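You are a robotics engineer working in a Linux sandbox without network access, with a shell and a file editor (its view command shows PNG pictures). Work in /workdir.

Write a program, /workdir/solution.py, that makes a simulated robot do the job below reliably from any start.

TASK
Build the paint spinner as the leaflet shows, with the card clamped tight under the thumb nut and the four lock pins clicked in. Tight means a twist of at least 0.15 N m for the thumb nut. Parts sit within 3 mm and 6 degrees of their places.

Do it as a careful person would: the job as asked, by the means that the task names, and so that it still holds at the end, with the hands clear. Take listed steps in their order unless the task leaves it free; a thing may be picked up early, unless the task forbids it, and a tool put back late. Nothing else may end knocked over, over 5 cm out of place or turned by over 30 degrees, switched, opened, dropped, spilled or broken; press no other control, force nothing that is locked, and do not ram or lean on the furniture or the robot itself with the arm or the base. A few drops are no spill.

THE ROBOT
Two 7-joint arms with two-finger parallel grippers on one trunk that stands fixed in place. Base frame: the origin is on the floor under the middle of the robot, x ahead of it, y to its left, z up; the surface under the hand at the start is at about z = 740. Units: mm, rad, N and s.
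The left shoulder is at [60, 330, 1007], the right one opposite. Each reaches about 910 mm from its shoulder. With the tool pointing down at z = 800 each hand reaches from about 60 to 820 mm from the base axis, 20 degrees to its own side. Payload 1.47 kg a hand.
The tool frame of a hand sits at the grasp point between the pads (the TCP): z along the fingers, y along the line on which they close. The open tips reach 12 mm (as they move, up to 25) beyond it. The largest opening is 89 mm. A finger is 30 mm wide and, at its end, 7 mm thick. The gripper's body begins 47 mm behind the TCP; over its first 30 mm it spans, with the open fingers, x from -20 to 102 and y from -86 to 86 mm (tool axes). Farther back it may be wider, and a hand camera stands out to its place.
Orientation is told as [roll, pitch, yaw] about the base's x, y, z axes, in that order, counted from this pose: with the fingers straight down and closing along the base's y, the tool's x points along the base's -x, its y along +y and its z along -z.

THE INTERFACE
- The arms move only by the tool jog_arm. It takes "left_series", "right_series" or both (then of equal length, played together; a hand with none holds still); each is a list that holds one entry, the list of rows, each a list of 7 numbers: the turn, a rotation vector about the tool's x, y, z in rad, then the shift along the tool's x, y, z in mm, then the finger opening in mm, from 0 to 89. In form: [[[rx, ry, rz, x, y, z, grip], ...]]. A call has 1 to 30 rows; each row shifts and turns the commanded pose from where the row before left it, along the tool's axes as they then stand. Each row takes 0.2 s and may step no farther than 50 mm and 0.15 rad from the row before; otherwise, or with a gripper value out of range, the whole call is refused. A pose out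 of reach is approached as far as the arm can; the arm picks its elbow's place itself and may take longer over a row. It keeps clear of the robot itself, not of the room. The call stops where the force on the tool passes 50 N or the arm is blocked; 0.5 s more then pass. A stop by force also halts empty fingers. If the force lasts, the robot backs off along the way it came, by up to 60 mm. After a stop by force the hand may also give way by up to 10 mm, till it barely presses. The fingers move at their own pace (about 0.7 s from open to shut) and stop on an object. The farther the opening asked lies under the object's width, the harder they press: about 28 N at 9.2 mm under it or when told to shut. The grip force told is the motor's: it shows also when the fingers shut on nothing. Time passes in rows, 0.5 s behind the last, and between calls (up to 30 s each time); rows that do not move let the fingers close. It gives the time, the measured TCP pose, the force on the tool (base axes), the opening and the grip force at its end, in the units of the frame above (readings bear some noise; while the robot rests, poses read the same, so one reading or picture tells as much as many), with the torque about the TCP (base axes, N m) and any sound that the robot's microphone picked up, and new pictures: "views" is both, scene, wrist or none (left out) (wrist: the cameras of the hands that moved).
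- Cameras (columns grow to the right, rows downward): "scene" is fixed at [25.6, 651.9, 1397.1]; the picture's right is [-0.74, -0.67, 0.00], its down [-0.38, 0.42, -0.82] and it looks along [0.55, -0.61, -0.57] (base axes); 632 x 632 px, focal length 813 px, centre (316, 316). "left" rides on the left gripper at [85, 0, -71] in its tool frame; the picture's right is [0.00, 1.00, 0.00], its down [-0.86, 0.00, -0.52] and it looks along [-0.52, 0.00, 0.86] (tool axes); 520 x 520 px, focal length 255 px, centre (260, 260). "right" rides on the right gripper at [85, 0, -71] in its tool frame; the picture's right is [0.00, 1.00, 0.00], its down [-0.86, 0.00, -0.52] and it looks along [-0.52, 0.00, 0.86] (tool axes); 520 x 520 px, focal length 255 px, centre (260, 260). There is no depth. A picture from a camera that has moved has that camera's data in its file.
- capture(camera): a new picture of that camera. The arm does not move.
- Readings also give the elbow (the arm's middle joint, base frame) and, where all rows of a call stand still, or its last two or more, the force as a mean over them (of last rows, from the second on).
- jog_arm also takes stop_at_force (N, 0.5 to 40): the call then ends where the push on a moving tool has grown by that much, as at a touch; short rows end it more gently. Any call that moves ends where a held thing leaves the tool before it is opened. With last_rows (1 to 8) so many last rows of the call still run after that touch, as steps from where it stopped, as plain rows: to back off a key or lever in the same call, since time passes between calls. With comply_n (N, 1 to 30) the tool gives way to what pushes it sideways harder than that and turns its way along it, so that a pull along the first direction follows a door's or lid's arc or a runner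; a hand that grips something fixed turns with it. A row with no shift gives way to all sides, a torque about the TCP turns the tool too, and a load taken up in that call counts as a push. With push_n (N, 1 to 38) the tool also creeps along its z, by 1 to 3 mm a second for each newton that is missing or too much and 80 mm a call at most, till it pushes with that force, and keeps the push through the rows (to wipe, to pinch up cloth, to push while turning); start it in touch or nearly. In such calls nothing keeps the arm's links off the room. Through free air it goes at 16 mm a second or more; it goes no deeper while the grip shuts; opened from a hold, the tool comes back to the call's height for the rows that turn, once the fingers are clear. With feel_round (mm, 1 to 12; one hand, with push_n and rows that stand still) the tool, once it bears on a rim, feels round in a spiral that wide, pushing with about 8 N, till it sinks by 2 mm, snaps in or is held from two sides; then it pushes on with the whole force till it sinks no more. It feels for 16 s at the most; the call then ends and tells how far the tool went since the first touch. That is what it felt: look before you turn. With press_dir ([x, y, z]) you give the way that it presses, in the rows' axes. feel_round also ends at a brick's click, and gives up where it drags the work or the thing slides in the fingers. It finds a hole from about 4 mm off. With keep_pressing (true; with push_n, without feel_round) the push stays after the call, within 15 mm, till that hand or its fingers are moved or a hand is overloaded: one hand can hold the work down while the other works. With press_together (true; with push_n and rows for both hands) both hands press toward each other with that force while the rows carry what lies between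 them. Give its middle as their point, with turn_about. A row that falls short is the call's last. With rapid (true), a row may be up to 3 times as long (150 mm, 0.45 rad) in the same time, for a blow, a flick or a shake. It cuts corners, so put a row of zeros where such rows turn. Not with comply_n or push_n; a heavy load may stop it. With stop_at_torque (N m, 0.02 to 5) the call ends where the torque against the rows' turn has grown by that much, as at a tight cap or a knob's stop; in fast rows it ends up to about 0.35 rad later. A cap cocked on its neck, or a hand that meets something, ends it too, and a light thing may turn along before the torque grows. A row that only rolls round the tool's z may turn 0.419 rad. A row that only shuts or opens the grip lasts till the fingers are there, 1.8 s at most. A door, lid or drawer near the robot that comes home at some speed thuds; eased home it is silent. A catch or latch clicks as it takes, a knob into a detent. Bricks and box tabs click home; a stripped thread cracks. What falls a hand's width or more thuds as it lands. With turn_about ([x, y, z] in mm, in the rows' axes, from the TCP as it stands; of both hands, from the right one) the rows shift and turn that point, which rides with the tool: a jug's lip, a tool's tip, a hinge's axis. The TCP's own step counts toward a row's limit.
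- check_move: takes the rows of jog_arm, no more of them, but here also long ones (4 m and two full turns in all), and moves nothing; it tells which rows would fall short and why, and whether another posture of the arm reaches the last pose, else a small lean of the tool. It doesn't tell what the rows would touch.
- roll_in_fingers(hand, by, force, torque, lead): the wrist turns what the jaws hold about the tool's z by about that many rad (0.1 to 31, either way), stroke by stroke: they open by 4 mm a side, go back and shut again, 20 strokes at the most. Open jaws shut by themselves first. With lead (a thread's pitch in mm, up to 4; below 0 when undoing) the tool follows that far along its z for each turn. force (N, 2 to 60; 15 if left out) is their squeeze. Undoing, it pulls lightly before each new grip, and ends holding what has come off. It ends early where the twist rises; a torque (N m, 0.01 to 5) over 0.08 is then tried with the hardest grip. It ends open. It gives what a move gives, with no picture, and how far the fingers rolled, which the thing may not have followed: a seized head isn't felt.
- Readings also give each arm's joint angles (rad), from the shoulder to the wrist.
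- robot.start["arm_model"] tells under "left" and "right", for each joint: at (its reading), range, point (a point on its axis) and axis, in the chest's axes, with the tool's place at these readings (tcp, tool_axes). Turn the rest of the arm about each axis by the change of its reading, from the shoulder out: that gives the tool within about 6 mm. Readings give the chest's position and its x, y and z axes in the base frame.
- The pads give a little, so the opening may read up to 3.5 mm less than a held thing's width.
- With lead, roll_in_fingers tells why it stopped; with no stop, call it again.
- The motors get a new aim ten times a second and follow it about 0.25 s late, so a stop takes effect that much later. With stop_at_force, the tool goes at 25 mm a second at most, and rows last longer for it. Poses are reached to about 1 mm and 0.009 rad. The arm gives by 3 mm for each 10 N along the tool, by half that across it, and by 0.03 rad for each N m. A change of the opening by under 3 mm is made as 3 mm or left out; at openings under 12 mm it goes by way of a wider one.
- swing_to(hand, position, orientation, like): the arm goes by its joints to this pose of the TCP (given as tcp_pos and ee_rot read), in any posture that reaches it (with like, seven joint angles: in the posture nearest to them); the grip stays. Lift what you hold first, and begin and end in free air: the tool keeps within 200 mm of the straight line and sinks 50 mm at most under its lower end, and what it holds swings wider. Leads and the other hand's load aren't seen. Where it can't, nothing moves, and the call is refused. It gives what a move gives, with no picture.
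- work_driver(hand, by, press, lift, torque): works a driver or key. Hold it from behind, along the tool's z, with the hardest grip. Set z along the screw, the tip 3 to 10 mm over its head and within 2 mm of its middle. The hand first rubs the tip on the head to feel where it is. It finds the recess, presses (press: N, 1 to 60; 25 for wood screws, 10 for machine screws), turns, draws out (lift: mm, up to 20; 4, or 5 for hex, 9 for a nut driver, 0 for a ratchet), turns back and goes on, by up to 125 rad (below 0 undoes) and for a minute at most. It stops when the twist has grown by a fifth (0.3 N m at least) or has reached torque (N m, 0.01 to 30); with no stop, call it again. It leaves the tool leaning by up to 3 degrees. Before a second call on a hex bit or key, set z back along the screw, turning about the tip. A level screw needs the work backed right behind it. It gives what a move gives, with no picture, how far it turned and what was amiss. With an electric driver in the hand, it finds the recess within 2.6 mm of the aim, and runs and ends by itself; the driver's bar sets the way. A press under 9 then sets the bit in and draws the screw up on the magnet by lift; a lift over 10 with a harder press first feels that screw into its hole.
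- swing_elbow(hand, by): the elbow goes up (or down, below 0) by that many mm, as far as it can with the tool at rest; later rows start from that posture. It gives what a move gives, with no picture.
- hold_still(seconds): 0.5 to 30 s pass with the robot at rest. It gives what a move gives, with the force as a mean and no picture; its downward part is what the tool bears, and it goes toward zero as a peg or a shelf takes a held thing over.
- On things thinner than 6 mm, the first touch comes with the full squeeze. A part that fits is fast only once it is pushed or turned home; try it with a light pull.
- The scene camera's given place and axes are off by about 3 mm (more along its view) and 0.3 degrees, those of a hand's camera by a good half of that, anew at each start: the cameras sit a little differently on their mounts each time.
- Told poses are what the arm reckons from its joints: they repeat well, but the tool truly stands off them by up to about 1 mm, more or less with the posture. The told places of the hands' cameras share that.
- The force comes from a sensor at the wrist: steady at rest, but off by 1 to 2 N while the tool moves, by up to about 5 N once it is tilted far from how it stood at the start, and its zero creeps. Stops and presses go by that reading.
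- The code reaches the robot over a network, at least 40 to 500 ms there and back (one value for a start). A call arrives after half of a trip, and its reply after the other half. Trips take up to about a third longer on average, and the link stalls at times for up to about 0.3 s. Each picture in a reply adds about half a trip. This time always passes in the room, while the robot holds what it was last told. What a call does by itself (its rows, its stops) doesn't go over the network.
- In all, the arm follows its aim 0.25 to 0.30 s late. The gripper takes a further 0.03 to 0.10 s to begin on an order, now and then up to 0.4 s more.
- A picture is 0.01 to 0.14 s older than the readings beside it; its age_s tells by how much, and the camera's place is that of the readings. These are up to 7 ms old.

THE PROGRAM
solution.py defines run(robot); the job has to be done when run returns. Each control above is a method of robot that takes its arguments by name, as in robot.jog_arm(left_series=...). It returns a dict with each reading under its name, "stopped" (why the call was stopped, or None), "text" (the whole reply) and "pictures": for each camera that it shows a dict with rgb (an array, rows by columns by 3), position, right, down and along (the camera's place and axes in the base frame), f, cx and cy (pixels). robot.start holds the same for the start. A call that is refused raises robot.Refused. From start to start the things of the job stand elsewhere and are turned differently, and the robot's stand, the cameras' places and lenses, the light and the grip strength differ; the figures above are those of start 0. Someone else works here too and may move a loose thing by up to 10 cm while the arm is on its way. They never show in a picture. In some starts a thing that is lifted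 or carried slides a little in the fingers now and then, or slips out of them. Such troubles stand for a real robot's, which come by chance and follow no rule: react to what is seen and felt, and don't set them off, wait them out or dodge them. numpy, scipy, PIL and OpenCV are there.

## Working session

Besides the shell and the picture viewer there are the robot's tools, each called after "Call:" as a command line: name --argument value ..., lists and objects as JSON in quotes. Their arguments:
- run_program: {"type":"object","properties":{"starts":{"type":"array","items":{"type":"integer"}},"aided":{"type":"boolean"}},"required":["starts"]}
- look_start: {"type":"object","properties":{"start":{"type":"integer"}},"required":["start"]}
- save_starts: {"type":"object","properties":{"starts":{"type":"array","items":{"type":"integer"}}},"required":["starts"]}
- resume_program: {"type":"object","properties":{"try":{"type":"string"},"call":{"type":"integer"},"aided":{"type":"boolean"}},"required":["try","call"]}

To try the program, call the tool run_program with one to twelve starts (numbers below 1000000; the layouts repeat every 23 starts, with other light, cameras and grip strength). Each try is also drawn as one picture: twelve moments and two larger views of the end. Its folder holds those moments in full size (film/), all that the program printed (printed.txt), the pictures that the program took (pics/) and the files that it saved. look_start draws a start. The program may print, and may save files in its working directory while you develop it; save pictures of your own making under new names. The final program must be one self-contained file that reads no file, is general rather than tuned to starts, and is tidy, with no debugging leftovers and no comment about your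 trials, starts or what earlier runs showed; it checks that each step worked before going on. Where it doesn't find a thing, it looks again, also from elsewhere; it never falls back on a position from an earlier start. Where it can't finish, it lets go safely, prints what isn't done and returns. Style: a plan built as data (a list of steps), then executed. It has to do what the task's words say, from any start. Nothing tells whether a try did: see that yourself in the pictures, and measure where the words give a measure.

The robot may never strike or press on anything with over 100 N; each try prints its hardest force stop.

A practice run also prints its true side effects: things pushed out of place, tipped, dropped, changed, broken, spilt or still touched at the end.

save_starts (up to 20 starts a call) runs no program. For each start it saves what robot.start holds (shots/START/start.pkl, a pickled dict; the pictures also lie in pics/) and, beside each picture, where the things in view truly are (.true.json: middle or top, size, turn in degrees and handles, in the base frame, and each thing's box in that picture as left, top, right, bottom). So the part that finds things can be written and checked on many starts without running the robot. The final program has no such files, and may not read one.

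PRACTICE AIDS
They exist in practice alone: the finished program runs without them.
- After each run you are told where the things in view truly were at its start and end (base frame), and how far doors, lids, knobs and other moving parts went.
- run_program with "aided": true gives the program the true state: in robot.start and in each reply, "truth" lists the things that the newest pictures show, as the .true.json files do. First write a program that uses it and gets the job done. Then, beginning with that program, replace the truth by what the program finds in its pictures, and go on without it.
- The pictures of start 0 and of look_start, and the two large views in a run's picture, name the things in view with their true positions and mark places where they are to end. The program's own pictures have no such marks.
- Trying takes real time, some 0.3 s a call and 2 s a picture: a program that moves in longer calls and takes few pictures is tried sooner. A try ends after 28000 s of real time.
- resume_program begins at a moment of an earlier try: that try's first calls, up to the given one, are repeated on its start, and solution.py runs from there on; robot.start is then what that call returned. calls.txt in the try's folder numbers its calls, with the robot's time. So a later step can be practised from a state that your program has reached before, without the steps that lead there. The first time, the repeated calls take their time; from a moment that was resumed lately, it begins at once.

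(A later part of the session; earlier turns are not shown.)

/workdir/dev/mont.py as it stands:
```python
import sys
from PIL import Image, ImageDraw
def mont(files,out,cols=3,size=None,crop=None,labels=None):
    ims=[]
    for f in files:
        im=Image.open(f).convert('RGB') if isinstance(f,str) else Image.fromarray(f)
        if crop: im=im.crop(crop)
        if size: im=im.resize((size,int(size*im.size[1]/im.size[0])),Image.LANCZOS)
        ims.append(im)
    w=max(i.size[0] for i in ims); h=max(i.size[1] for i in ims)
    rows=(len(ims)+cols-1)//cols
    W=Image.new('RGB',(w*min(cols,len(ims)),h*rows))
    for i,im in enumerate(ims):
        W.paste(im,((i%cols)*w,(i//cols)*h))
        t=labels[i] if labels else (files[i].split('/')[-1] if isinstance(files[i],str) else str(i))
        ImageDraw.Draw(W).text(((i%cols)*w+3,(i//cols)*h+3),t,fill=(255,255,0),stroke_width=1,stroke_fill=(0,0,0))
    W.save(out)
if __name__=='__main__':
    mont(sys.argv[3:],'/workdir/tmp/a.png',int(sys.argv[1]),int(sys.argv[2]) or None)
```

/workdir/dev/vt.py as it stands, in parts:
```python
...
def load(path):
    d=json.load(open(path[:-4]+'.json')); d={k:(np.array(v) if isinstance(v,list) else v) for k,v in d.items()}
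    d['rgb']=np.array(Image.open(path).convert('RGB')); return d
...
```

```bash
cd /workdir; cat dev/x_rig.py dev/mk.sh dev/ds.py dev/t_sur.py dev/showlog.py
```

```text
import pickle
np.set_printoptions(precision=2, suppress=True, linewidth=160)
class Rig:
    def __init__(s, robot):
        s.robot=robot; s.reading=dict(robot.start); s.reading.setdefault('arm_model',MODEL0)
        s.hands={h:Hand(s,h) for h in SIDES}; s.log=[]; s.known={}
        for h in s.hands.values():
            h.grip=0. if h.read('gripper_force')>10 else min(89.,round(h.opening+0.2))
        s.note(s.reading)
    def note(s,r):
        new={}
        for t in r.get('truth') or []: new.setdefault(t['name'],[]).append(t)
        s.known.update(new)
    def call(s,name,**k):
        r=getattr(s.robot,name)(**k); s.reading.update(r); s.note(r)
        extra=[l for l in r['text'].split('\n') if not l.startswith(('left_','right_','time_s','chest','left joints','right joints','pictures'))]
        if extra and name!='capture': print('   [%s %.1f]'%(name,s.reading['time_s']),' | '.join(extra)[:400])
        return r
    def snap(s,c,tag=''):
        r=s.call('capture',camera=c); r=dict(r); r['hands']={k:(h.p,h.rot,h.opening) for k,h in s.hands.items()}; s.log.append((tag,c,r)); return r['pictures'][c]
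    def T(s,n,i=0): return s.known[n][i]
    def C(s,n,i=0): return np.array(s.known[n][i]['centre'])
    def show(s,*names):
        for n in names:
            for t in s.known[n]: print('  T',n,t['centre'],'yaw',t['yaw'],'tilt',t['tilt'],t['foot_top_z'])
    def save(s): pickle.dump(s.log,open('log.pkl','wb'))
def st(h,tag=''): print(tag,h.side,'p',h.p,'aim',h.aim,'w',h.opening,'F',h.force,'T',h.read('wrist_torque'),'q',h.joints,'t',h.rig.reading['time_s'])
def travel(h,p,rot,z=860):
    z=max(z,p[2]); a=h.aim
    r=h.play(h.route([(vec(a[0],a[1],max(z,a[2])),h.aim_rot),(vec(p[0],p[1],z),rot),(np.array(p,float),rot)],35))
    if r or length(h.p-p)>3: st(h,'TRAVEL MISS %s %s'%(p,r))
def flat_axes(azimuth, dip, camera_left):
    """closing axis in the vertical plane; camera to the left or right of the approach"""
    return tool_axes(azimuth+(math.pi/2 if camera_left else -math.pi/2), math.pi/2-dip, azimuth)
#!/bin/bash
cd /workdir; cat dev/p1_motion.py dev/p2_hand.py dev/model0.py dev/x_rig.py dev/$1 > solution.py; python3 -c "import ast;ast.parse(open('solution.py').read())"
import pickle,glob,sys,os
import numpy as np
np.set_printoptions(precision=2,suppress=True,linewidth=170)
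NAMES={'spinner base':'base','drip tub':'tub','thrust bearing':'bearing','spinner platter':'platter','spin card':'card','thumb nut':'nut','splash collar':'collar','lock pin':'pin','pin holder':'pin holder','platter rest':'platter rest','card rest':'card rest'}
def logs(pat='016_start*'):
    for d in sorted(glob.glob('/workdir/runs/'+pat),key=lambda s:(s.split('_')[0],int(s.split('start')[-1]))):
        yield os.path.basename(d),pickle.load(open(d+'/log.pkl','rb'))
def src(*parts):
    ns={}
    for p in parts: exec(compile(open(f'/workdir/dev/{p}.py').read(),p,'exec'),ns)
    return ns
def overlay(ns,view,things,zoom=4,pad=14,reach=3,gamma=0.7):
    cv2=ns['cv2']; uv=np.vstack([view.pixels(t.corners()) for t in things]); n=len(view.rgb)
    x0,y0=np.clip(uv.min(0)-pad,0,n-20).astype(int); x1,y1=np.clip(uv.max(0)+pad,20,n).astype(int)
    if zoom>20: zoom=zoom/max(x1-x0,y1-y0)
    im=view.rgb.copy(); im[view.hidden]=im[view.hidden]*0.75+(0,0,40); im=(255*(np.clip(im[y0:y1,x0:x1],0,255)/255)**gamma).astype(np.uint8)
    im=cv2.resize(im,None,fx=zoom,fy=zoom,interpolation=cv2.INTER_CUBIC)
    for t in things:
        P,N=view.outline(t)
        if not len(P): continue
        m=view.edges(P,N,t.shape.colour,reach); a=view.pixels(P)
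        for p,nn,d in zip(a,N,m):
            q=((p+0.5-(x0,y0))*zoom-0.5)
            cv2.circle(im,tuple(np.round(q).astype(int)),1,(255,0,0) if np.isnan(d) else (0,255,0),-1)
            if not np.isnan(d): cv2.line(im,tuple(np.round(q).astype(int)),tuple(np.round(q+nn*d*zoom*3).astype(int)),(0,0,0),1)
    return im
from ds import *
import time
ns=src('p1_motion','p3_shapes','p4_vision'); globals().update(ns)
from mont import mont
MOUNT=vec(85.1,0,-71.4); a=math.asin(0.5172); CAM=np.array([[0,1,0],[-math.cos(a),0,-math.sin(a)],[-math.sin(a),0,math.cos(a)]])
def mkview(r,h,off):
    c=r['pictures'][h]; A=np.array([c['right'],c['down'],c['along']]); R=A.T@CAM; p=np.array(c['position'])-R@MOUNT
    v=View(c,p+R@(MOUNT+off),A); v.hidden[435:]=True; return v.behind([gripper_at(p,R,r['hands'][h][2],True)],3)
bad=[]
for name,L in logs():
    t0=time.time(); off={}
    for h in SIDES:
        V=[View(r['pictures'][h],MOUNT,CAM) for t,c,r in L[:4] if c==h]
        for v in V: v.hidden[372:]=True
        f=fit(V,Thing('f',vec(0,0,0),shape=Shape('dark',fingertips(88.8))),(2,2,2,0,0,0),(12,6,3,2)); off[h]=-f.p
    V=[mkview(r,c,off[c]) for t,c,r in L[:4]]
    lo,hi=table_extent(V); where=lambda p:((p[...,:2]>lo)&(p[...,:2]<hi)).all(-1)
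    lf=find_leaflet(V,where); TR=[t for _,_,r in L[:4] for t in r['truth']]
    tl=[t for t in TR if t['name']=='spinner leaflet'][0]
    print(name,lo,hi,'leaflet',lf and (lf.p[:2]-tl['centre'][:2],round(math.degrees(lf.yaw)-tl['yaw']-90,1),round(lf.quality,2)))
    others=[lf]; msg=''
    for kind in ('tub','collar','card','base','platter','pin holder','platter rest','nut','pin','bearing'):
        tr={tuple(t['centre']):t for t in TR if NAMES.get(t['name'])==kind}; got={k:[] for k in tr}; new=[]
        for v in V:
            for th in search(v,kind,TABLE+18*(kind=='card'),where,others):
                k=min(tr,key=lambda k:length(th.p[:2]-k[:2])); e=length(th.p[:2]-k[:2])
                dy=math.degrees(wrap(th.yaw-rad(tr[k]['yaw']),th.shape.period)) if th.shape.period else 0
                if e<8 and abs(dy)<12: got[k].append((round(th.quality,2),round(e,1))); new.append(th)
                else: msg+=f'  FALSE {kind} {th.p[:2]} q{th.quality:.2f} e{e:.0f} dy{dy:.0f}\n'; bad.append(overlay(ns,v,[th],250))
        others+=new
        for k in got:
            if not got[k]: msg+=f'  MISS {kind} {k}\n'
            elif max(got[k])[0]<0.5 or max(got[k])[1]>3: msg+=f'  weak {kind} {[tuple(map(float,g)) for g in got[k]]}\n'
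    print(msg,end=''); 
    for tag,c,r in L[4:]:
        kind=NAMES[tag]; v=mkview(r,c,off[c]); hp=r['hands'][c][0]
        t=min([t for t in r['truth'] if t['name']==tag] or [dict(centre=[0,0,0],yaw=0)],key=lambda t:length(hp[:2]-t['centre'][:2]))
        F=search(v,kind,TABLE+18*(kind=='card'),lambda p:where(p)&(np.linalg.norm(p[...,:2]-hp[:2],axis=-1)<150),[o for o in others if o.kind!=kind])
        th=min(F,key=lambda th:length(th.p[:2]-t['centre'][:2]),default=None)
        if th is None or length(th.p[:2]-t['centre'][:2])>2.2 or th.quality<0.45: 
            print('  close',kind,th and (th.p[:2]-t['centre'][:2],round(th.quality,2))); bad.append(overlay(ns,v,[th or Thing(kind,[*t['centre'][:2],740],spin(rad(t['yaw'])))],250))
print('time',time.time()-t0)
if bad: mont(bad[:42],'/workdir/tmp/a.png',7)
import sys,pickle; sys.path.insert(0,'/workdir/dev')
from mont import mont
L=pickle.load(open(f'/workdir/runs/{sys.argv[1]}/log.pkl','rb'))
sel=sys.argv[4:] 
L=[l for l in L if l[0] and (not sel or l[0] in sel or l[0]+':'+l[1] in sel)]
mont([r['pictures'][c]['rgb'] for t,c,r in L],'/workdir/tmp/a.png',int(sys.argv[2]),int(sys.argv[3]),labels=[l[0]+':'+l[1] for l in L])
```

```bash
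cd /workdir; for f in e5 e6 e7 e8 e9 e10 e11 e12; do echo "#### $f"; cat dev/$f.py; done; cat dev/mont.py; ls runs
```

```text
#### e5
def run(robot):
    g=Rig(robot); L,R=g.hands['left'],g.hands['right']
    g.snap('scene'); W=g.C('spinner base'); c=g.C('spin card'); az=rad(g.T('spin card')['yaw']+180)
    az=rad(70); az=rad(g.T('spin card')['yaw']+180)
    d=heading(az); w=20.; R.set_grip(w)
    def pose(edge,dip,depth,w):
        rot=flat_axes(az,dip,False); z=rot[:,2]; n=math.sin(dip)*d+math.cos(dip)*UP
        return edge+z*(depth-tip_reach(w))+n*w/2,rot
    edge=vec(c[0],c[1],758)-51.5*d
    p,rot=pose(edge-1.5*UP,rad(34),13,w)
    print(R.chain.posture(p,rot))
    travel(R,p-25*d+15*UP,rot); st(R,'pre'); R.move(p-22*d,pace=10,stop_at_force=3); R.settle(p-22*d,rot); g.snap('right','pre')
    travel(L,vec(c[0]+20,c[1]+130,860),tool_axes(rad(90)+0.3)); g.snap('left','pre')
    R.move(p,pace=4,stop_at_force=3); st(R,'in'); g.snap('right','in'); g.show('spin card','card rest')
    poses=[]
    for t in np.linspace(0.1,1,10):
        hgt=-1.5+t*26; a=math.asin(max(hgt,0)/75.5)
        poses.append(pose(edge+hgt*UP+d*75.5*(1-math.cos(a)),rad(34-15*t),13,w))
    R.play(poses); st(R,'scooped'); g.snap('right','scooped'); g.show('spin card','card rest')
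    R.set_grip(0); st(R,'shut'); g.snap('right','shut'); g.snap('left','shut'); g.show('spin card','card rest')
    R.shift(30*UP); rot=flat_axes(az,rad(10),False); R.move(R.aim+20*UP,rot); g.snap('left','held'); g.snap('right','held');  g.show('spin card','card rest')
    off=R.rot.T@(g.C('spin card')-R.p); print('off',off)
    travel(L,vec(W[0],W[1]+70,880),tool_axes(rad(90)))
    az2=rad(90); rot=flat_axes(az2,rad(10),False); p=vec(W[0],W[1],740+78+8)-rot@off
    R.move(R.aim+(p[2]+10-R.aim[2])*UP); R.move(p+10*UP,rot,pace=20); R.settle(p,rot); st(R,'hover'); g.snap('left','hover'); g.snap('right','hover'); g.snap('scene','hover'); g.show('spin card','spinner platter')
    R.shift(-17*UP,pace=1.5,stop_at_force=2); st(R,'down'); g.snap('left','down'); g.snap('right','down'); g.show('spin card','spinner platter')
    R.set_grip(13); g.show('spin card'); R.shift(-30*heading(az2),pace=4); g.snap('left','done'); g.show('spin card','spinner platter','spinner base')
    R.shift(-30*heading(az2)+60*UP)
    g.save()
#### e6
def run(robot):
    g=Rig(robot); L,R=g.hands['left'],g.hands['right']
    g.snap('scene'); W=g.C('spinner base'); c=g.C('spin card')
    az=rad(g.T('spin card')['yaw']+180)
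    d=heading(az); w=20.; R.set_grip(w)
    def pose(edge,dip,depth,w):
        rot=flat_axes(az,dip,False); z=rot[:,2]; n=math.sin(dip)*d+math.cos(dip)*UP
        return edge+z*(depth-tip_reach(w))+n*w/2,rot
    edge=vec(c[0],c[1],758)-51.5*d
    p,rot=pose(edge-1.0*UP,rad(34),16,w)
    travel(R,p-25*d+15*UP,rot); R.move(p-22*d,pace=10,stop_at_force=3); R.settle(p-22*d,rot)
    R.move(p,pace=4,stop_at_force=3); st(R,'in'); g.snap('right','in'); g.show('spin card','card rest')
    R.set_grip(0); st(R,'shut'); g.snap('right','shut'); g.show('spin card','card rest')
    p0=R.aim
    for i in range(1,5):
        R.move(p0+7*i*UP,flat_axes(az,rad(34-4*i),False),pace=4); st(R,'up'); g.snap('right','up%d'%i); g.show('spin card','card rest')
    R.shift(30*UP); rot=flat_axes(az,rad(10),False); R.move(R.aim+20*UP,rot); g.snap('right','held');  g.show('spin card','card rest')
    off=R.rot.T@(g.C('spin card')-R.p); print('off',off)
    R.rest(10); g.snap('right'); off=R.rot.T@(g.C('spin card')-R.p); print('off',off)
    g.save()
#### e7
def run(robot):
    g=Rig(robot); L,R=g.hands['left'],g.hands['right']
    g.snap('scene'); W=g.C('spinner base')
    R.shift(100*UP); travel(R,vec(600,-480,900),tool_axes(0),900)
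    c=g.C('thumb nut'); L.set_grip(55); rot=tool_axes(0); p=vec(c[0],c[1],740+3+25)
    travel(L,p+30*UP,rot,880); g.snap('left','nut pre'); L.move(p,pace=10); L.set_grip(0); st(L,'nut grip'); L.shift(40*UP); g.snap('left','nut held'); g.show('thumb nut')
    off=L.rot.T@(g.C('thumb nut')-L.p); print(off)
    rot=tool_axes(rad(60)); p=vec(W[0],W[1],740+78+3+3+25); travel(L,p,rot,880); L.settle(p,rot); g.snap('left','nut hover'); g.show('thumb nut','spinner platter')
    L.shift(-10*UP,pace=1,stop_at_force=3); st(L,'nut down'); g.snap('left','nut down'); g.show('thumb nut','spinner platter')
    for i in range(2):
        r=g.call('roll_in_fingers',hand='left',by=6.0,lead=1.75); st(L,'rolled'); g.snap('left','rolled'); g.show('thumb nut','spinner platter','spin card','spinner base')
    g.save()
#### e8
def run(robot):
    g=Rig(robot); L,R=g.hands['left'],g.hands['right']
    g.snap('scene'); W=g.C('spinner base'); st(L)
    L.shift(40*UP); L.set_grip(40); L.move(L.aim,tool_axes(rad(170))); L.settle(vec(620,60,841.5),L.aim_rot); st(L)
    R.set_grip(0); az=rad(90); d=heading(az); dip=rad(16); rot=flat_axes(az,dip,False); n=math.sin(dip)*d+math.cos(dip)*UP
    corner=vec(W[0],W[1],801.5)-44.5*d
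    p=corner+6.5*n-24.3*rot[:,2]
    travel(R,p-50*d+15*UP,rot,900); R.move(p+7*UP,pace=10,stop_at_force=4); R.settle(p+7*UP,rot); st(R,'above'); R.rest()
    R.shift(-12*UP,pace=1,stop_at_force=3); st(R,'touch'); print(R.p-p)
    R.jog([[0,0,0,0,0,0,0]]*8,push_n=14.,press_dir=[float(v) for v in R.rot.T@-UP],keep_pressing=True); st(R,'press'); R.rest(1); st(R,'press')
    g.snap('scene','hold'); g.snap('right','hold'); g.snap('left','hold'); g.show('thumb nut','spinner platter','spin card','spinner base')
    for i in range(22):
        L.set_grip(0); t0=L.read('wrist_torque')
        r=L.jog([[0,0,0.3,0,0,0,0]]*9,stop_at_torque=0.1); L.take_over(); st(L,'turned'); print('    dT',L.read('wrist_torque')-t0,'R F',R.force)
        g.show('thumb nut','spinner platter')
        if r['stopped']: break
        L.set_grip(39)
        L.jog([[0,0,-0.3,0,0,0,39]]*9); L.take_over(); L.settle(vec(620,60,841.5-0.75*(i+1)),tool_axes(rad(170)),within=0.6)
    g.snap('scene','end'); g.snap('right','end'); g.snap('left','end'); g.show('thumb nut','spinner platter','spin card','spinner base')
    g.save()
#### e9
def run(robot):
    g=Rig(robot); L,R=g.hands['left'],g.hands['right']
    g.snap('scene'); W=g.C('spinner base'); st(L)
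    L.set_grip(39)
    def roll(a,**k):
        n=math.ceil(abs(a)/k.pop('step',0.4)); rot=L.aim_rot
        return L.play([(L.aim,rot@spin(a*i/n)) for i in range(1,n+1)],**k)
    roll(L.joints[6]-2.7); st(L)
    R.set_grip(0); az=rad(90); d=heading(az); dip=rad(16); rot=flat_axes(az,dip,False); n=math.sin(dip)*d+math.cos(dip)*UP
    corner=vec(W[0],W[1],801.5)-44.5*d
    p=corner+6.5*n-24.3*rot[:,2]
    travel(R,p-50*d+15*UP,rot,900); R.move(p+4*UP,pace=10,stop_at_force=4); R.settle(p+4*UP,rot); st(R,'above'); R.rest(); f0=R.force
    z=841.5; home=L.aim_rot
    for i in range(10):
        L.settle(vec(620,60,z),home,within=0.5); L.set_grip(0); t0=L.read('wrist_torque'); st(L,'gripped')
        R.shift(-8*UP,pace=1,stop_at_force=2); print('touch',R.p-p,R.force-f0); R.shift(-2*UP); R.rest(); print('press',R.p-p,R.force-f0); g.snap('right'); g.show('thumb nut','spinner platter','spin card')
        r=roll(5.4,stop_at_torque=0.08); st(L,'turned'); print('    dT',L.read('wrist_torque')-t0,'R F',R.force-f0)
        g.show('thumb nut','spinner platter','spin card')
        if r: break
        R.move(p+4*UP)
        L.set_grip(39); roll(-5.4); z-=1.5
    g.snap('scene','end'); g.snap('right','end'); g.snap('left','end'); g.show('thumb nut','spinner platter','spin card','spinner base')
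    g.save()
#### e10
def run(robot):
    g=Rig(robot); L,R=g.hands['left'],g.hands['right']
    g.snap('scene'); W=g.C('spinner base'); st(L); st(R)
    def roll(a,**k):
        n=math.ceil(abs(a)/k.pop('step',0.4)); rot=L.aim_rot
        return L.play([(L.aim,rot@spin(a*i/n)) for i in range(1,n+1)],**k)
    R.shift(4*UP); L.set_grip(39); roll(-3.); L.settle(L.aim,L.aim_rot); L.rest(); t0=L.read('wrist_torque'); f0=R.force; L.set_grip(0); st(L)
    L.shift(-4*UP,pace=1); L.rest(); st(L)
    R.shift(-8*UP,pace=1,stop_at_force=2); R.shift(-5*UP,pace=1); R.rest(); print('hold',R.force-f0); st(L)
    for i in range(14):
        roll(0.06); L.rest(); print(i,'yaw %.1f'%math.degrees(L.read('ee_rot')[2]),'T',L.read('wrist_torque')-t0,'F',L.force,'R',R.force-f0,'w',L.opening,[ (g.T(n)['yaw'],g.T(n)['tilt']) for n in ('thumb nut','spinner platter','spin card','spinner base')])
        if abs((L.read('wrist_torque')-t0)[2])>0.45: break
    L.set_grip(39); R.shift(8*UP); g.snap('left','end'); g.show('thumb nut','spinner platter','spin card','spinner base')
    R.shift(-50*heading(rad(90))+20*UP); L.shift(60*UP)
    g.save()
#### e11
def run(robot):
    g=Rig(robot); L,R=g.hands['left'],g.hands['right']
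    g.snap('scene'); W=g.C('spinner base'); st(L); st(R)
    L.shift(40*UP); travel(L,vec(450,330,920),tool_axes(0),920)
    R.shift(100*UP); travel(R,vec(640,-250,900),tool_axes(0),900); g.snap('right','look'); g.snap('scene')
    g.show('splash collar','drip tub','spinner base')
    c=g.C('splash collar'); yaw=wrap(rad(g.T('splash collar')['yaw']),math.pi/2); tyaw=wrap(rad(g.T('drip tub')['yaw']),math.pi/2)
    R.set_grip(30)
    rot=tool_axes(yaw+math.pi/2); p=c+63.5*heading(yaw+math.pi); p[2]=740+39-18+24.5
    travel(R,p+40*UP,rot,880); g.snap('right','pre'); R.settle(p+25*UP,rot); R.move(p,pace=10); R.set_grip(0); st(R,'collar grip'); g.snap('right','gripped'); g.show('splash collar')
    R.shift(30*UP); R.rest(); st(R,'lifted'); g.snap('right','held'); g.show('splash collar')
    off=R.rot.T@(g.C('splash collar')-R.p); print('off',off)
    rot=tool_axes(tyaw+math.pi/2); W=g.C('drip tub'); p=vec(W[0],W[1],740+48+19.5+40)-rot@off
    travel(R,p,rot,885); g.snap('right','high'); g.show('splash collar','drip tub')
    p[2]-=32; R.settle(p,rot); g.snap('right','low'); g.snap('scene','low'); g.show('splash collar','drip tub')
    R.shift(-12*UP,pace=1.,stop_at_force=4); st(R,'down'); g.snap('right','down'); g.show('splash collar','drip tub')
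    R.set_grip(16); R.shift(60*UP); g.snap('right','done'); g.show('splash collar','drip tub','spinner base')
    travel(R,vec(500,-330,900),tool_axes(0),900)
    travel(L,vec(620,60,900),tool_axes(0),900); g.snap('left','top'); 
    travel(L,vec(499,202,830),tool_axes(rad(75)),900); g.snap('left','pin'); g.show('lock pin')
    g.save()
#### e12
def run(robot):
    g=Rig(robot); L,R=g.hands['left'],g.hands['right']
    g.snap('left'); g.snap('scene'); W=g.C('splash collar'); 
    t=min(g.known['lock pin'],key=lambda t:length(np.array(t['centre'][:2])-(499,202))); c=np.array(t['centre']); yaw=rad(t['yaw']); u=heading(yaw)
    L.set_grip(22); rot=tool_axes(yaw+math.pi); p=c+17*u; p[2]=742+25
    L.settle(p+25*UP,rot); g.snap('left','pre'); L.move(p,pace=8); L.settle(p,rot); g.snap('left','around'); L.set_grip(0); st(L,'pin grip'); g.snap('left','gripped')
    L.shift(40*UP); g.snap('left','held'); g.show('lock pin')
    H=vec(480,0,930); u=vec(0,1,-1)/2**.5
    ra=tool_axes(rad(-90),rad(45)); pa=H+u*28-ra[:,2]*20   # H = top face of the head
    rb=tool_axes(0,rad(45),rad(90)); pb=H+u*(9-25)+5*rb[:,0]
    travel(L,pa,ra,900); L.settle(pa,ra); st(L,'offer')
    R.set_grip(28); travel(R,pb-40*u,rb,900); R.settle(pb-25*u,rb); st(R,'near'); g.snap('left','near'); g.snap('right','near'); g.snap('scene','near'); g.show('lock pin')
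    R.move(pb,pace=5,stop_at_force=4); R.settle(pb,rb); g.snap('left','around'); g.snap('right','around2'); R.set_grip(0); st(R,'take'); st(L); g.snap('right','taken')
    L.set_grip(16); L.shift(-30*ra[:,2]); g.snap('right','own'); g.snap('left','own'); g.show('lock pin')
    travel(L,vec(450,330,930),tool_axes(0),930)
    az=rad(-135+0.5); hole=W+80*heading(az); rot=tool_axes(az); p=hole+5*heading(az); p[2]=797+3+13+25
    travel(R,p+20*UP,rot,890); g.snap('right','high'); R.settle(p,rot); g.snap('right','hover'); g.show('lock pin','splash collar'); st(R,'hover')
    g.save()
import sys
from PIL import Image, ImageDraw
def mont(files,out,cols=3,size=None,crop=None,labels=None):
    ims=[]
    for f in files:
        im=Image.open(f).convert('RGB') if isinstance(f,str) else Image.fromarray(f)
        if crop: im=im.crop(crop)
        if size: im=im.resize((size,int(size*im.size[1]/im.size[0])),Image.LANCZOS)
        ims.append(im)
    w=max(i.size[0] for i in ims); h=max(i.size[1] for i in ims)
    rows=(len(ims)+cols-1)//cols
    W=Image.new('RGB',(w*min(cols,len(ims)),h*rows))
    for i,im in enumerate(ims):
        W.paste(im,((i%cols)*w,(i//cols)*h))
        t=labels[i] if labels else (files[i].split('/')[-1] if isinstance(files[i],str) else str(i))
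        ImageDraw.Draw(W).text(((i%cols)*w+3,(i//cols)*h+3),t,fill=(255,255,0),stroke_width=1,stroke_fill=(0,0,0))
    W.save(out)
if __name__=='__main__':
    mont(sys.argv[3:],'/workdir/tmp/a.png',int(sys.argv[1]),int(sys.argv[2]) or None)
003_start2
004_start0
005_start0
006_start0
007_start0
008_start0
009_start0
010_start0
011_start0
012_start0
013_start0
014_start0
015_start0
016_start0
016_start1
016_start10
016_start11
016_start2
016_start3
016_start4
016_start5
016_start6
016_start7
016_start8
016_start9
017_start2
017_start3
017_start5
017_start7
```

View /workdir/start0/pics/000_scene.png

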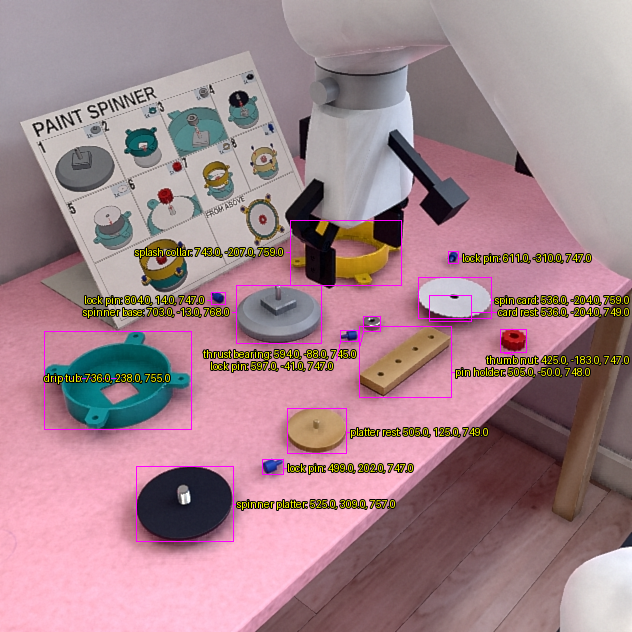

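```bash
cd /workdir; cut -c1-230 runs/013_start0/printed.txt | head -30; echo; tail -12 runs/012_start0/printed.txt | cut -c1-230; ls shots | tr '\n' ' '; ls shots/0 shots/0/pics; python3 -c "
import json;d=json.load(open('shots/0/pics/000_scene.true.json'));print(type(d)); print((d if isinstance(d,list) else d['things'])[:2])"; head -5 runs/014_start0/calls.txt | cut -c1-200; cat dev/model0.py | cut -c1-900
```

```text
 left p [620.4  60.  831. ] aim [620.4  60.  831. ] w 31.6 F [-0.3 -0.6 -0.5] T [ 0.06  0.03 -0.01] q [-0.02  0.77  0.64  1.49 -0.5   1.06 -2.48] t 374.1
 right p [619.8  -5.6 814. ] aim [619.8  -5.6 814. ] w 0.0 F [ 0.2 -0.4  0.1] T [ 0.11 -0.01 -0.05] q [ 0.43  0.87 -0.3   1.65  1.71  1.4  -0.88] t 374.1
 left p [620.3  60.1 831. ] aim [620.61  60.   831.  ] w 32.4 F [ 0.2 -0.1  0.2] T [0.01 0.03 0.  ] q [ 0.39  0.66  0.08  1.51 -0.07  0.98  0.27] t 381.9
 left p [620.6  59.8 831.2] aim [620.61  60.   827.  ] w 32.4 F [-2.7  1.3  6.6] T [0.08 0.12 0.  ] q [ 0.39  0.66  0.08  1.51 -0.08  0.98  0.27] t 384.4
   [jog_arm 386.1] stopped in row 6 (right hand): the force on the tool changed by as much as was asked; the commanded pose now lies on the row's line, as far along as the tool got
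hold [-3.1 -2.1  7.8]
 left p [620.6  59.9 831.3] aim [620.61  60.   827.  ] w 32.4 F [ 1.6 -0.2  0. ] T [0.28 0.01 0.1 ] q [ 0.39  0.66  0.08  1.5  -0.08  0.99  0.28] t 388.8
0 yaw 164.0 T [ 0.28 -0.05  0.1 ] F [ 1.3 -0.3 -0.1] R [-2.8 -1.9  7.8] w 32.4 [(71.0, 1), (175.0, 1), (-56.0, 1), (0.0, 0)]
1 yaw 160.8 T [ 0.22 -0.07  0.13] F [ 1.4 -0.9 -0.3] R [-3.1 -2.1  7.4] w 32.4 [(68.0, 1), (175.0, 1), (-56.0, 1), (0.0, 0)]
2 yaw 157.1 T [ 0.23 -0.1   0.14] F [ 1.4 -1.  -0.3] R [-3.1 -1.8  7.3] w 32.4 [(64.0, 2), (174.0, 2), (-57.0, 2), (0.0, 0)]
3 yaw 153.8 T [ 0.28 -0.08  0.15] F [ 1.2 -1.  -0.4] R [-3.9 -1.2  6.9] w 32.4 [(61.0, 2), (172.0, 2), (-59.0, 2), (0.0, 0)]
4 yaw 150.4 T [ 0.24 -0.09  0.17] F [ 1.1 -1.1 -0.1] R [-4.  -1.1  6.7] w 32.4 [(58.0, 2), (171.0, 2), (-60.0, 2), (0.0, 0)]
5 yaw 146.8 T [ 0.2  -0.04  0.19] F [ 0.9 -1.5 -0.4] R [-4.1 -1.2  6.3] w 32.4 [(54.0, 3), (169.0, 3), (-61.0, 3), (0.0, 0)]
6 yaw 143.2 T [ 0.14 -0.14  0.19] F [ 2.5 -2.1 -0.4] R [-4.3 -1.1  6.4] w 32.4 [(51.0, 3), (167.0, 3), (-63.0, 3), (0.0, 0)]
7 yaw 139.8 T [ 0.09 -0.1   0.19] F [ 2.1 -1.8  0.2] R [-4.2 -1.   6.3] w 32.4 [(48.0, 3), (165.0, 3), (-66.0, 3), (0.0, 0)]
8 yaw 136.4 T [ 0.14 -0.08  0.15] F [ 2.  -2.2  0.6] R [-3.2 -0.5  5.8] w 32.4 [(44.0, 3), (161.0, 3), (-69.0, 3), (0.0, 0)]
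9 yaw 133.1 T [ 0.14 -0.12  0.19] F [ 2.3 -2.8  0.3] R [-4.3 -0.8  6. ] w 32.4 [(41.0, 4), (158.0, 4), (-72.0, 4), (0.0, 0)]
10 yaw 129.4 T [ 0.12 -0.12  0.19] F [ 2.3 -2.4  0.3] R [-4.1 -1.1  5.8] w 32.4 [(38.0, 4), (156.0, 4), (-74.0, 4), (0.0, 0)]
11 yaw 126.0 T [ 0.08 -0.13  0.16] F [ 2.3 -2.4  0.5] R [-3.7 -1.1  5.3] w 32.4 [(35.0, 5), (154.0, 5), (-76.0, 5), (0.0, 0)]
12 yaw 122.8 T [ 0.06 -0.12  0.17] F [ 1.9 -2.4  0.5] R [-3.8 -1.2  5.5] w 32.4 [(31.0, 4), (151.0, 4), (-79.0, 4), (0.0, 0)]
13 yaw 119.2 T [ 0.03 -0.06  0.14] F [ 1.4 -2.4  0.3] R [-3.1 -0.9  5.2] w 32.4 [(28.0, 5), (147.0, 5), (-83.0, 5), (0.0, 0)]
  T thumb nut [620.0, 61.0, 810.0] yaw 29.0 tilt 0 [802.0, 817.0]
  T spinner platter [620.0, 61.0, 801.0] yaw 148.0 tilt 0 [784.0, 818.0]
  T spin card [621.0, 62.0, 802.0] yaw -82.0 tilt 0 [801.0, 802.0]
  T spinner base [620.0, 61.0, 768.0] yaw 0.0 tilt 0 [740.0, 796.0]

  T spinner platter [620.0, 60.0, 801.0] yaw 178.0 tilt 0 [784.0, 818.0]
  T spin card [621.0, 61.0, 802.0] yaw -53.0 tilt 0 [801.0, 803.0]
   [jog_arm 373.9] stopped in row 14 (left hand): the torque grew by the amount asked; the commanded pose is now the measured one
turned left p [620.4  60.2 831. ] aim [620.4  60.2 831. ] w 31.6 F [-0.2 -0.3 -0.6] T [ 0.06  0.08 -0.02] q [-0.02  0.77  0.64  1.49 -0.5   1.06 -2.49] t 373.9
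    dT [ 0.03  0.08 -0.01] R F [ 0.9 -0.1  0.7]
  T thumb nut [620.0, 60.0, 810.0] yaw 74.0 tilt 1 [802.0, 818.0]
  T spinner platter [620.0, 61.0, 801.0] yaw 175.0 tilt 1 [783.0, 819.0]
  T spin card [621.0, 61.0, 802.0] yaw -56.0 tilt 1 [800.0, 803.0]
  T thumb nut [620.0, 61.0, 810.0] yaw 74.0 tilt 1 [802.0, 818.0]
  T spinner platter [620.0, 61.0, 801.0] yaw 175.0 tilt 1 [783.0, 819.0]
  T spin card [621.0, 61.0, 802.0] yaw -56.0 tilt 1 [800.0, 803.0]
  T spinner base [620.0, 60.0, 768.0] yaw 0.0 tilt 0 [740.0, 796.0]
0 1 10 11 12 13 14 15 16 17 18 19 2 20 21 22 3 4 5 6 7 8 9 shots/0:
pics
start.pkl

shots/0/pics:
000_left.json
000_left.png
000_left.true.json
000_right.json
000_right.png
000_right.true.json
000_scene.json
000_scene.png
000_scene.true.json
<class 'dict'>
[{'name': 'spinner base', 'centre': [703.0, -13.0, 768.0], 'size': [120.0, 120.0, 56.0], 'yaw': -8.0, 'tilt': 0, 'foot_top_z': [740.0, 796.0], 'box': [236, 285, 321, 343]}, {'name': 'drip tub', 'centre': [736.0, 238.0, 755.0], 'size': [137.0, 137.0, 30.0], 'yaw': -9.0, 'tilt': 0, 'foot_top_z': [740.0, 770.0], 'box': [44, 331, 191, 429]}]
1 7.4 s jog_arm
2 9.0 s jog_arm
3 9.9 s jog_arm
4 11.0 s hold_still
5 12.8 s jog_arm
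MODEL0 = {'left': {'at': [0.70145, -0.18274, -0.22288, 2.08322, -0.04276, 1.23709, -2.64627], 'range': [[-3.05433, 3.05433], [-2.02458, 2.05949], [-3.05433, 3.05433], [-0.05236, 3.15905], [-3.05433, 3.05433], [-1.65806, 3.10669], [-3.05433, 3.05433]], 'point': [[60.0, 330.0, 0.0], [60.0, 330.0, 0.0], [19.3, 364.3, 288.1], [65.3, 340.7, 297.4], [373.8, 177.6, 258.3], [373.8, 177.6, 258.3], [440.6, 141.4, 161.3]], 'axis': [[0.0, 0.0, -1.0], [0.6453, 0.764, 0.0], [0.1388, -0.1172, -0.9834], [0.4632, 0.8853, -0.0402], [-0.8309, 0.4496, 0.3278], [0.476, 0.8795, 0.0002], [0.0002, -0.0003, 1.0]], 'slides': [False, False, False, False, False, False, False], 'tcp': [440.6, 141.5, 11.5], 'tool_axes': [[-1.0, 0.0008, 0.0002], [0.0008, 1.0, 0.0003], [-0.0002, 0.0003, -1.0]]}, 'right': {'at': [1.41249, -0.51033, -0.86516, 2.18812, -0.39427, 1.32104, -2.42356], 'range': [[-3.05433, 3.05433], [-2.02458
```

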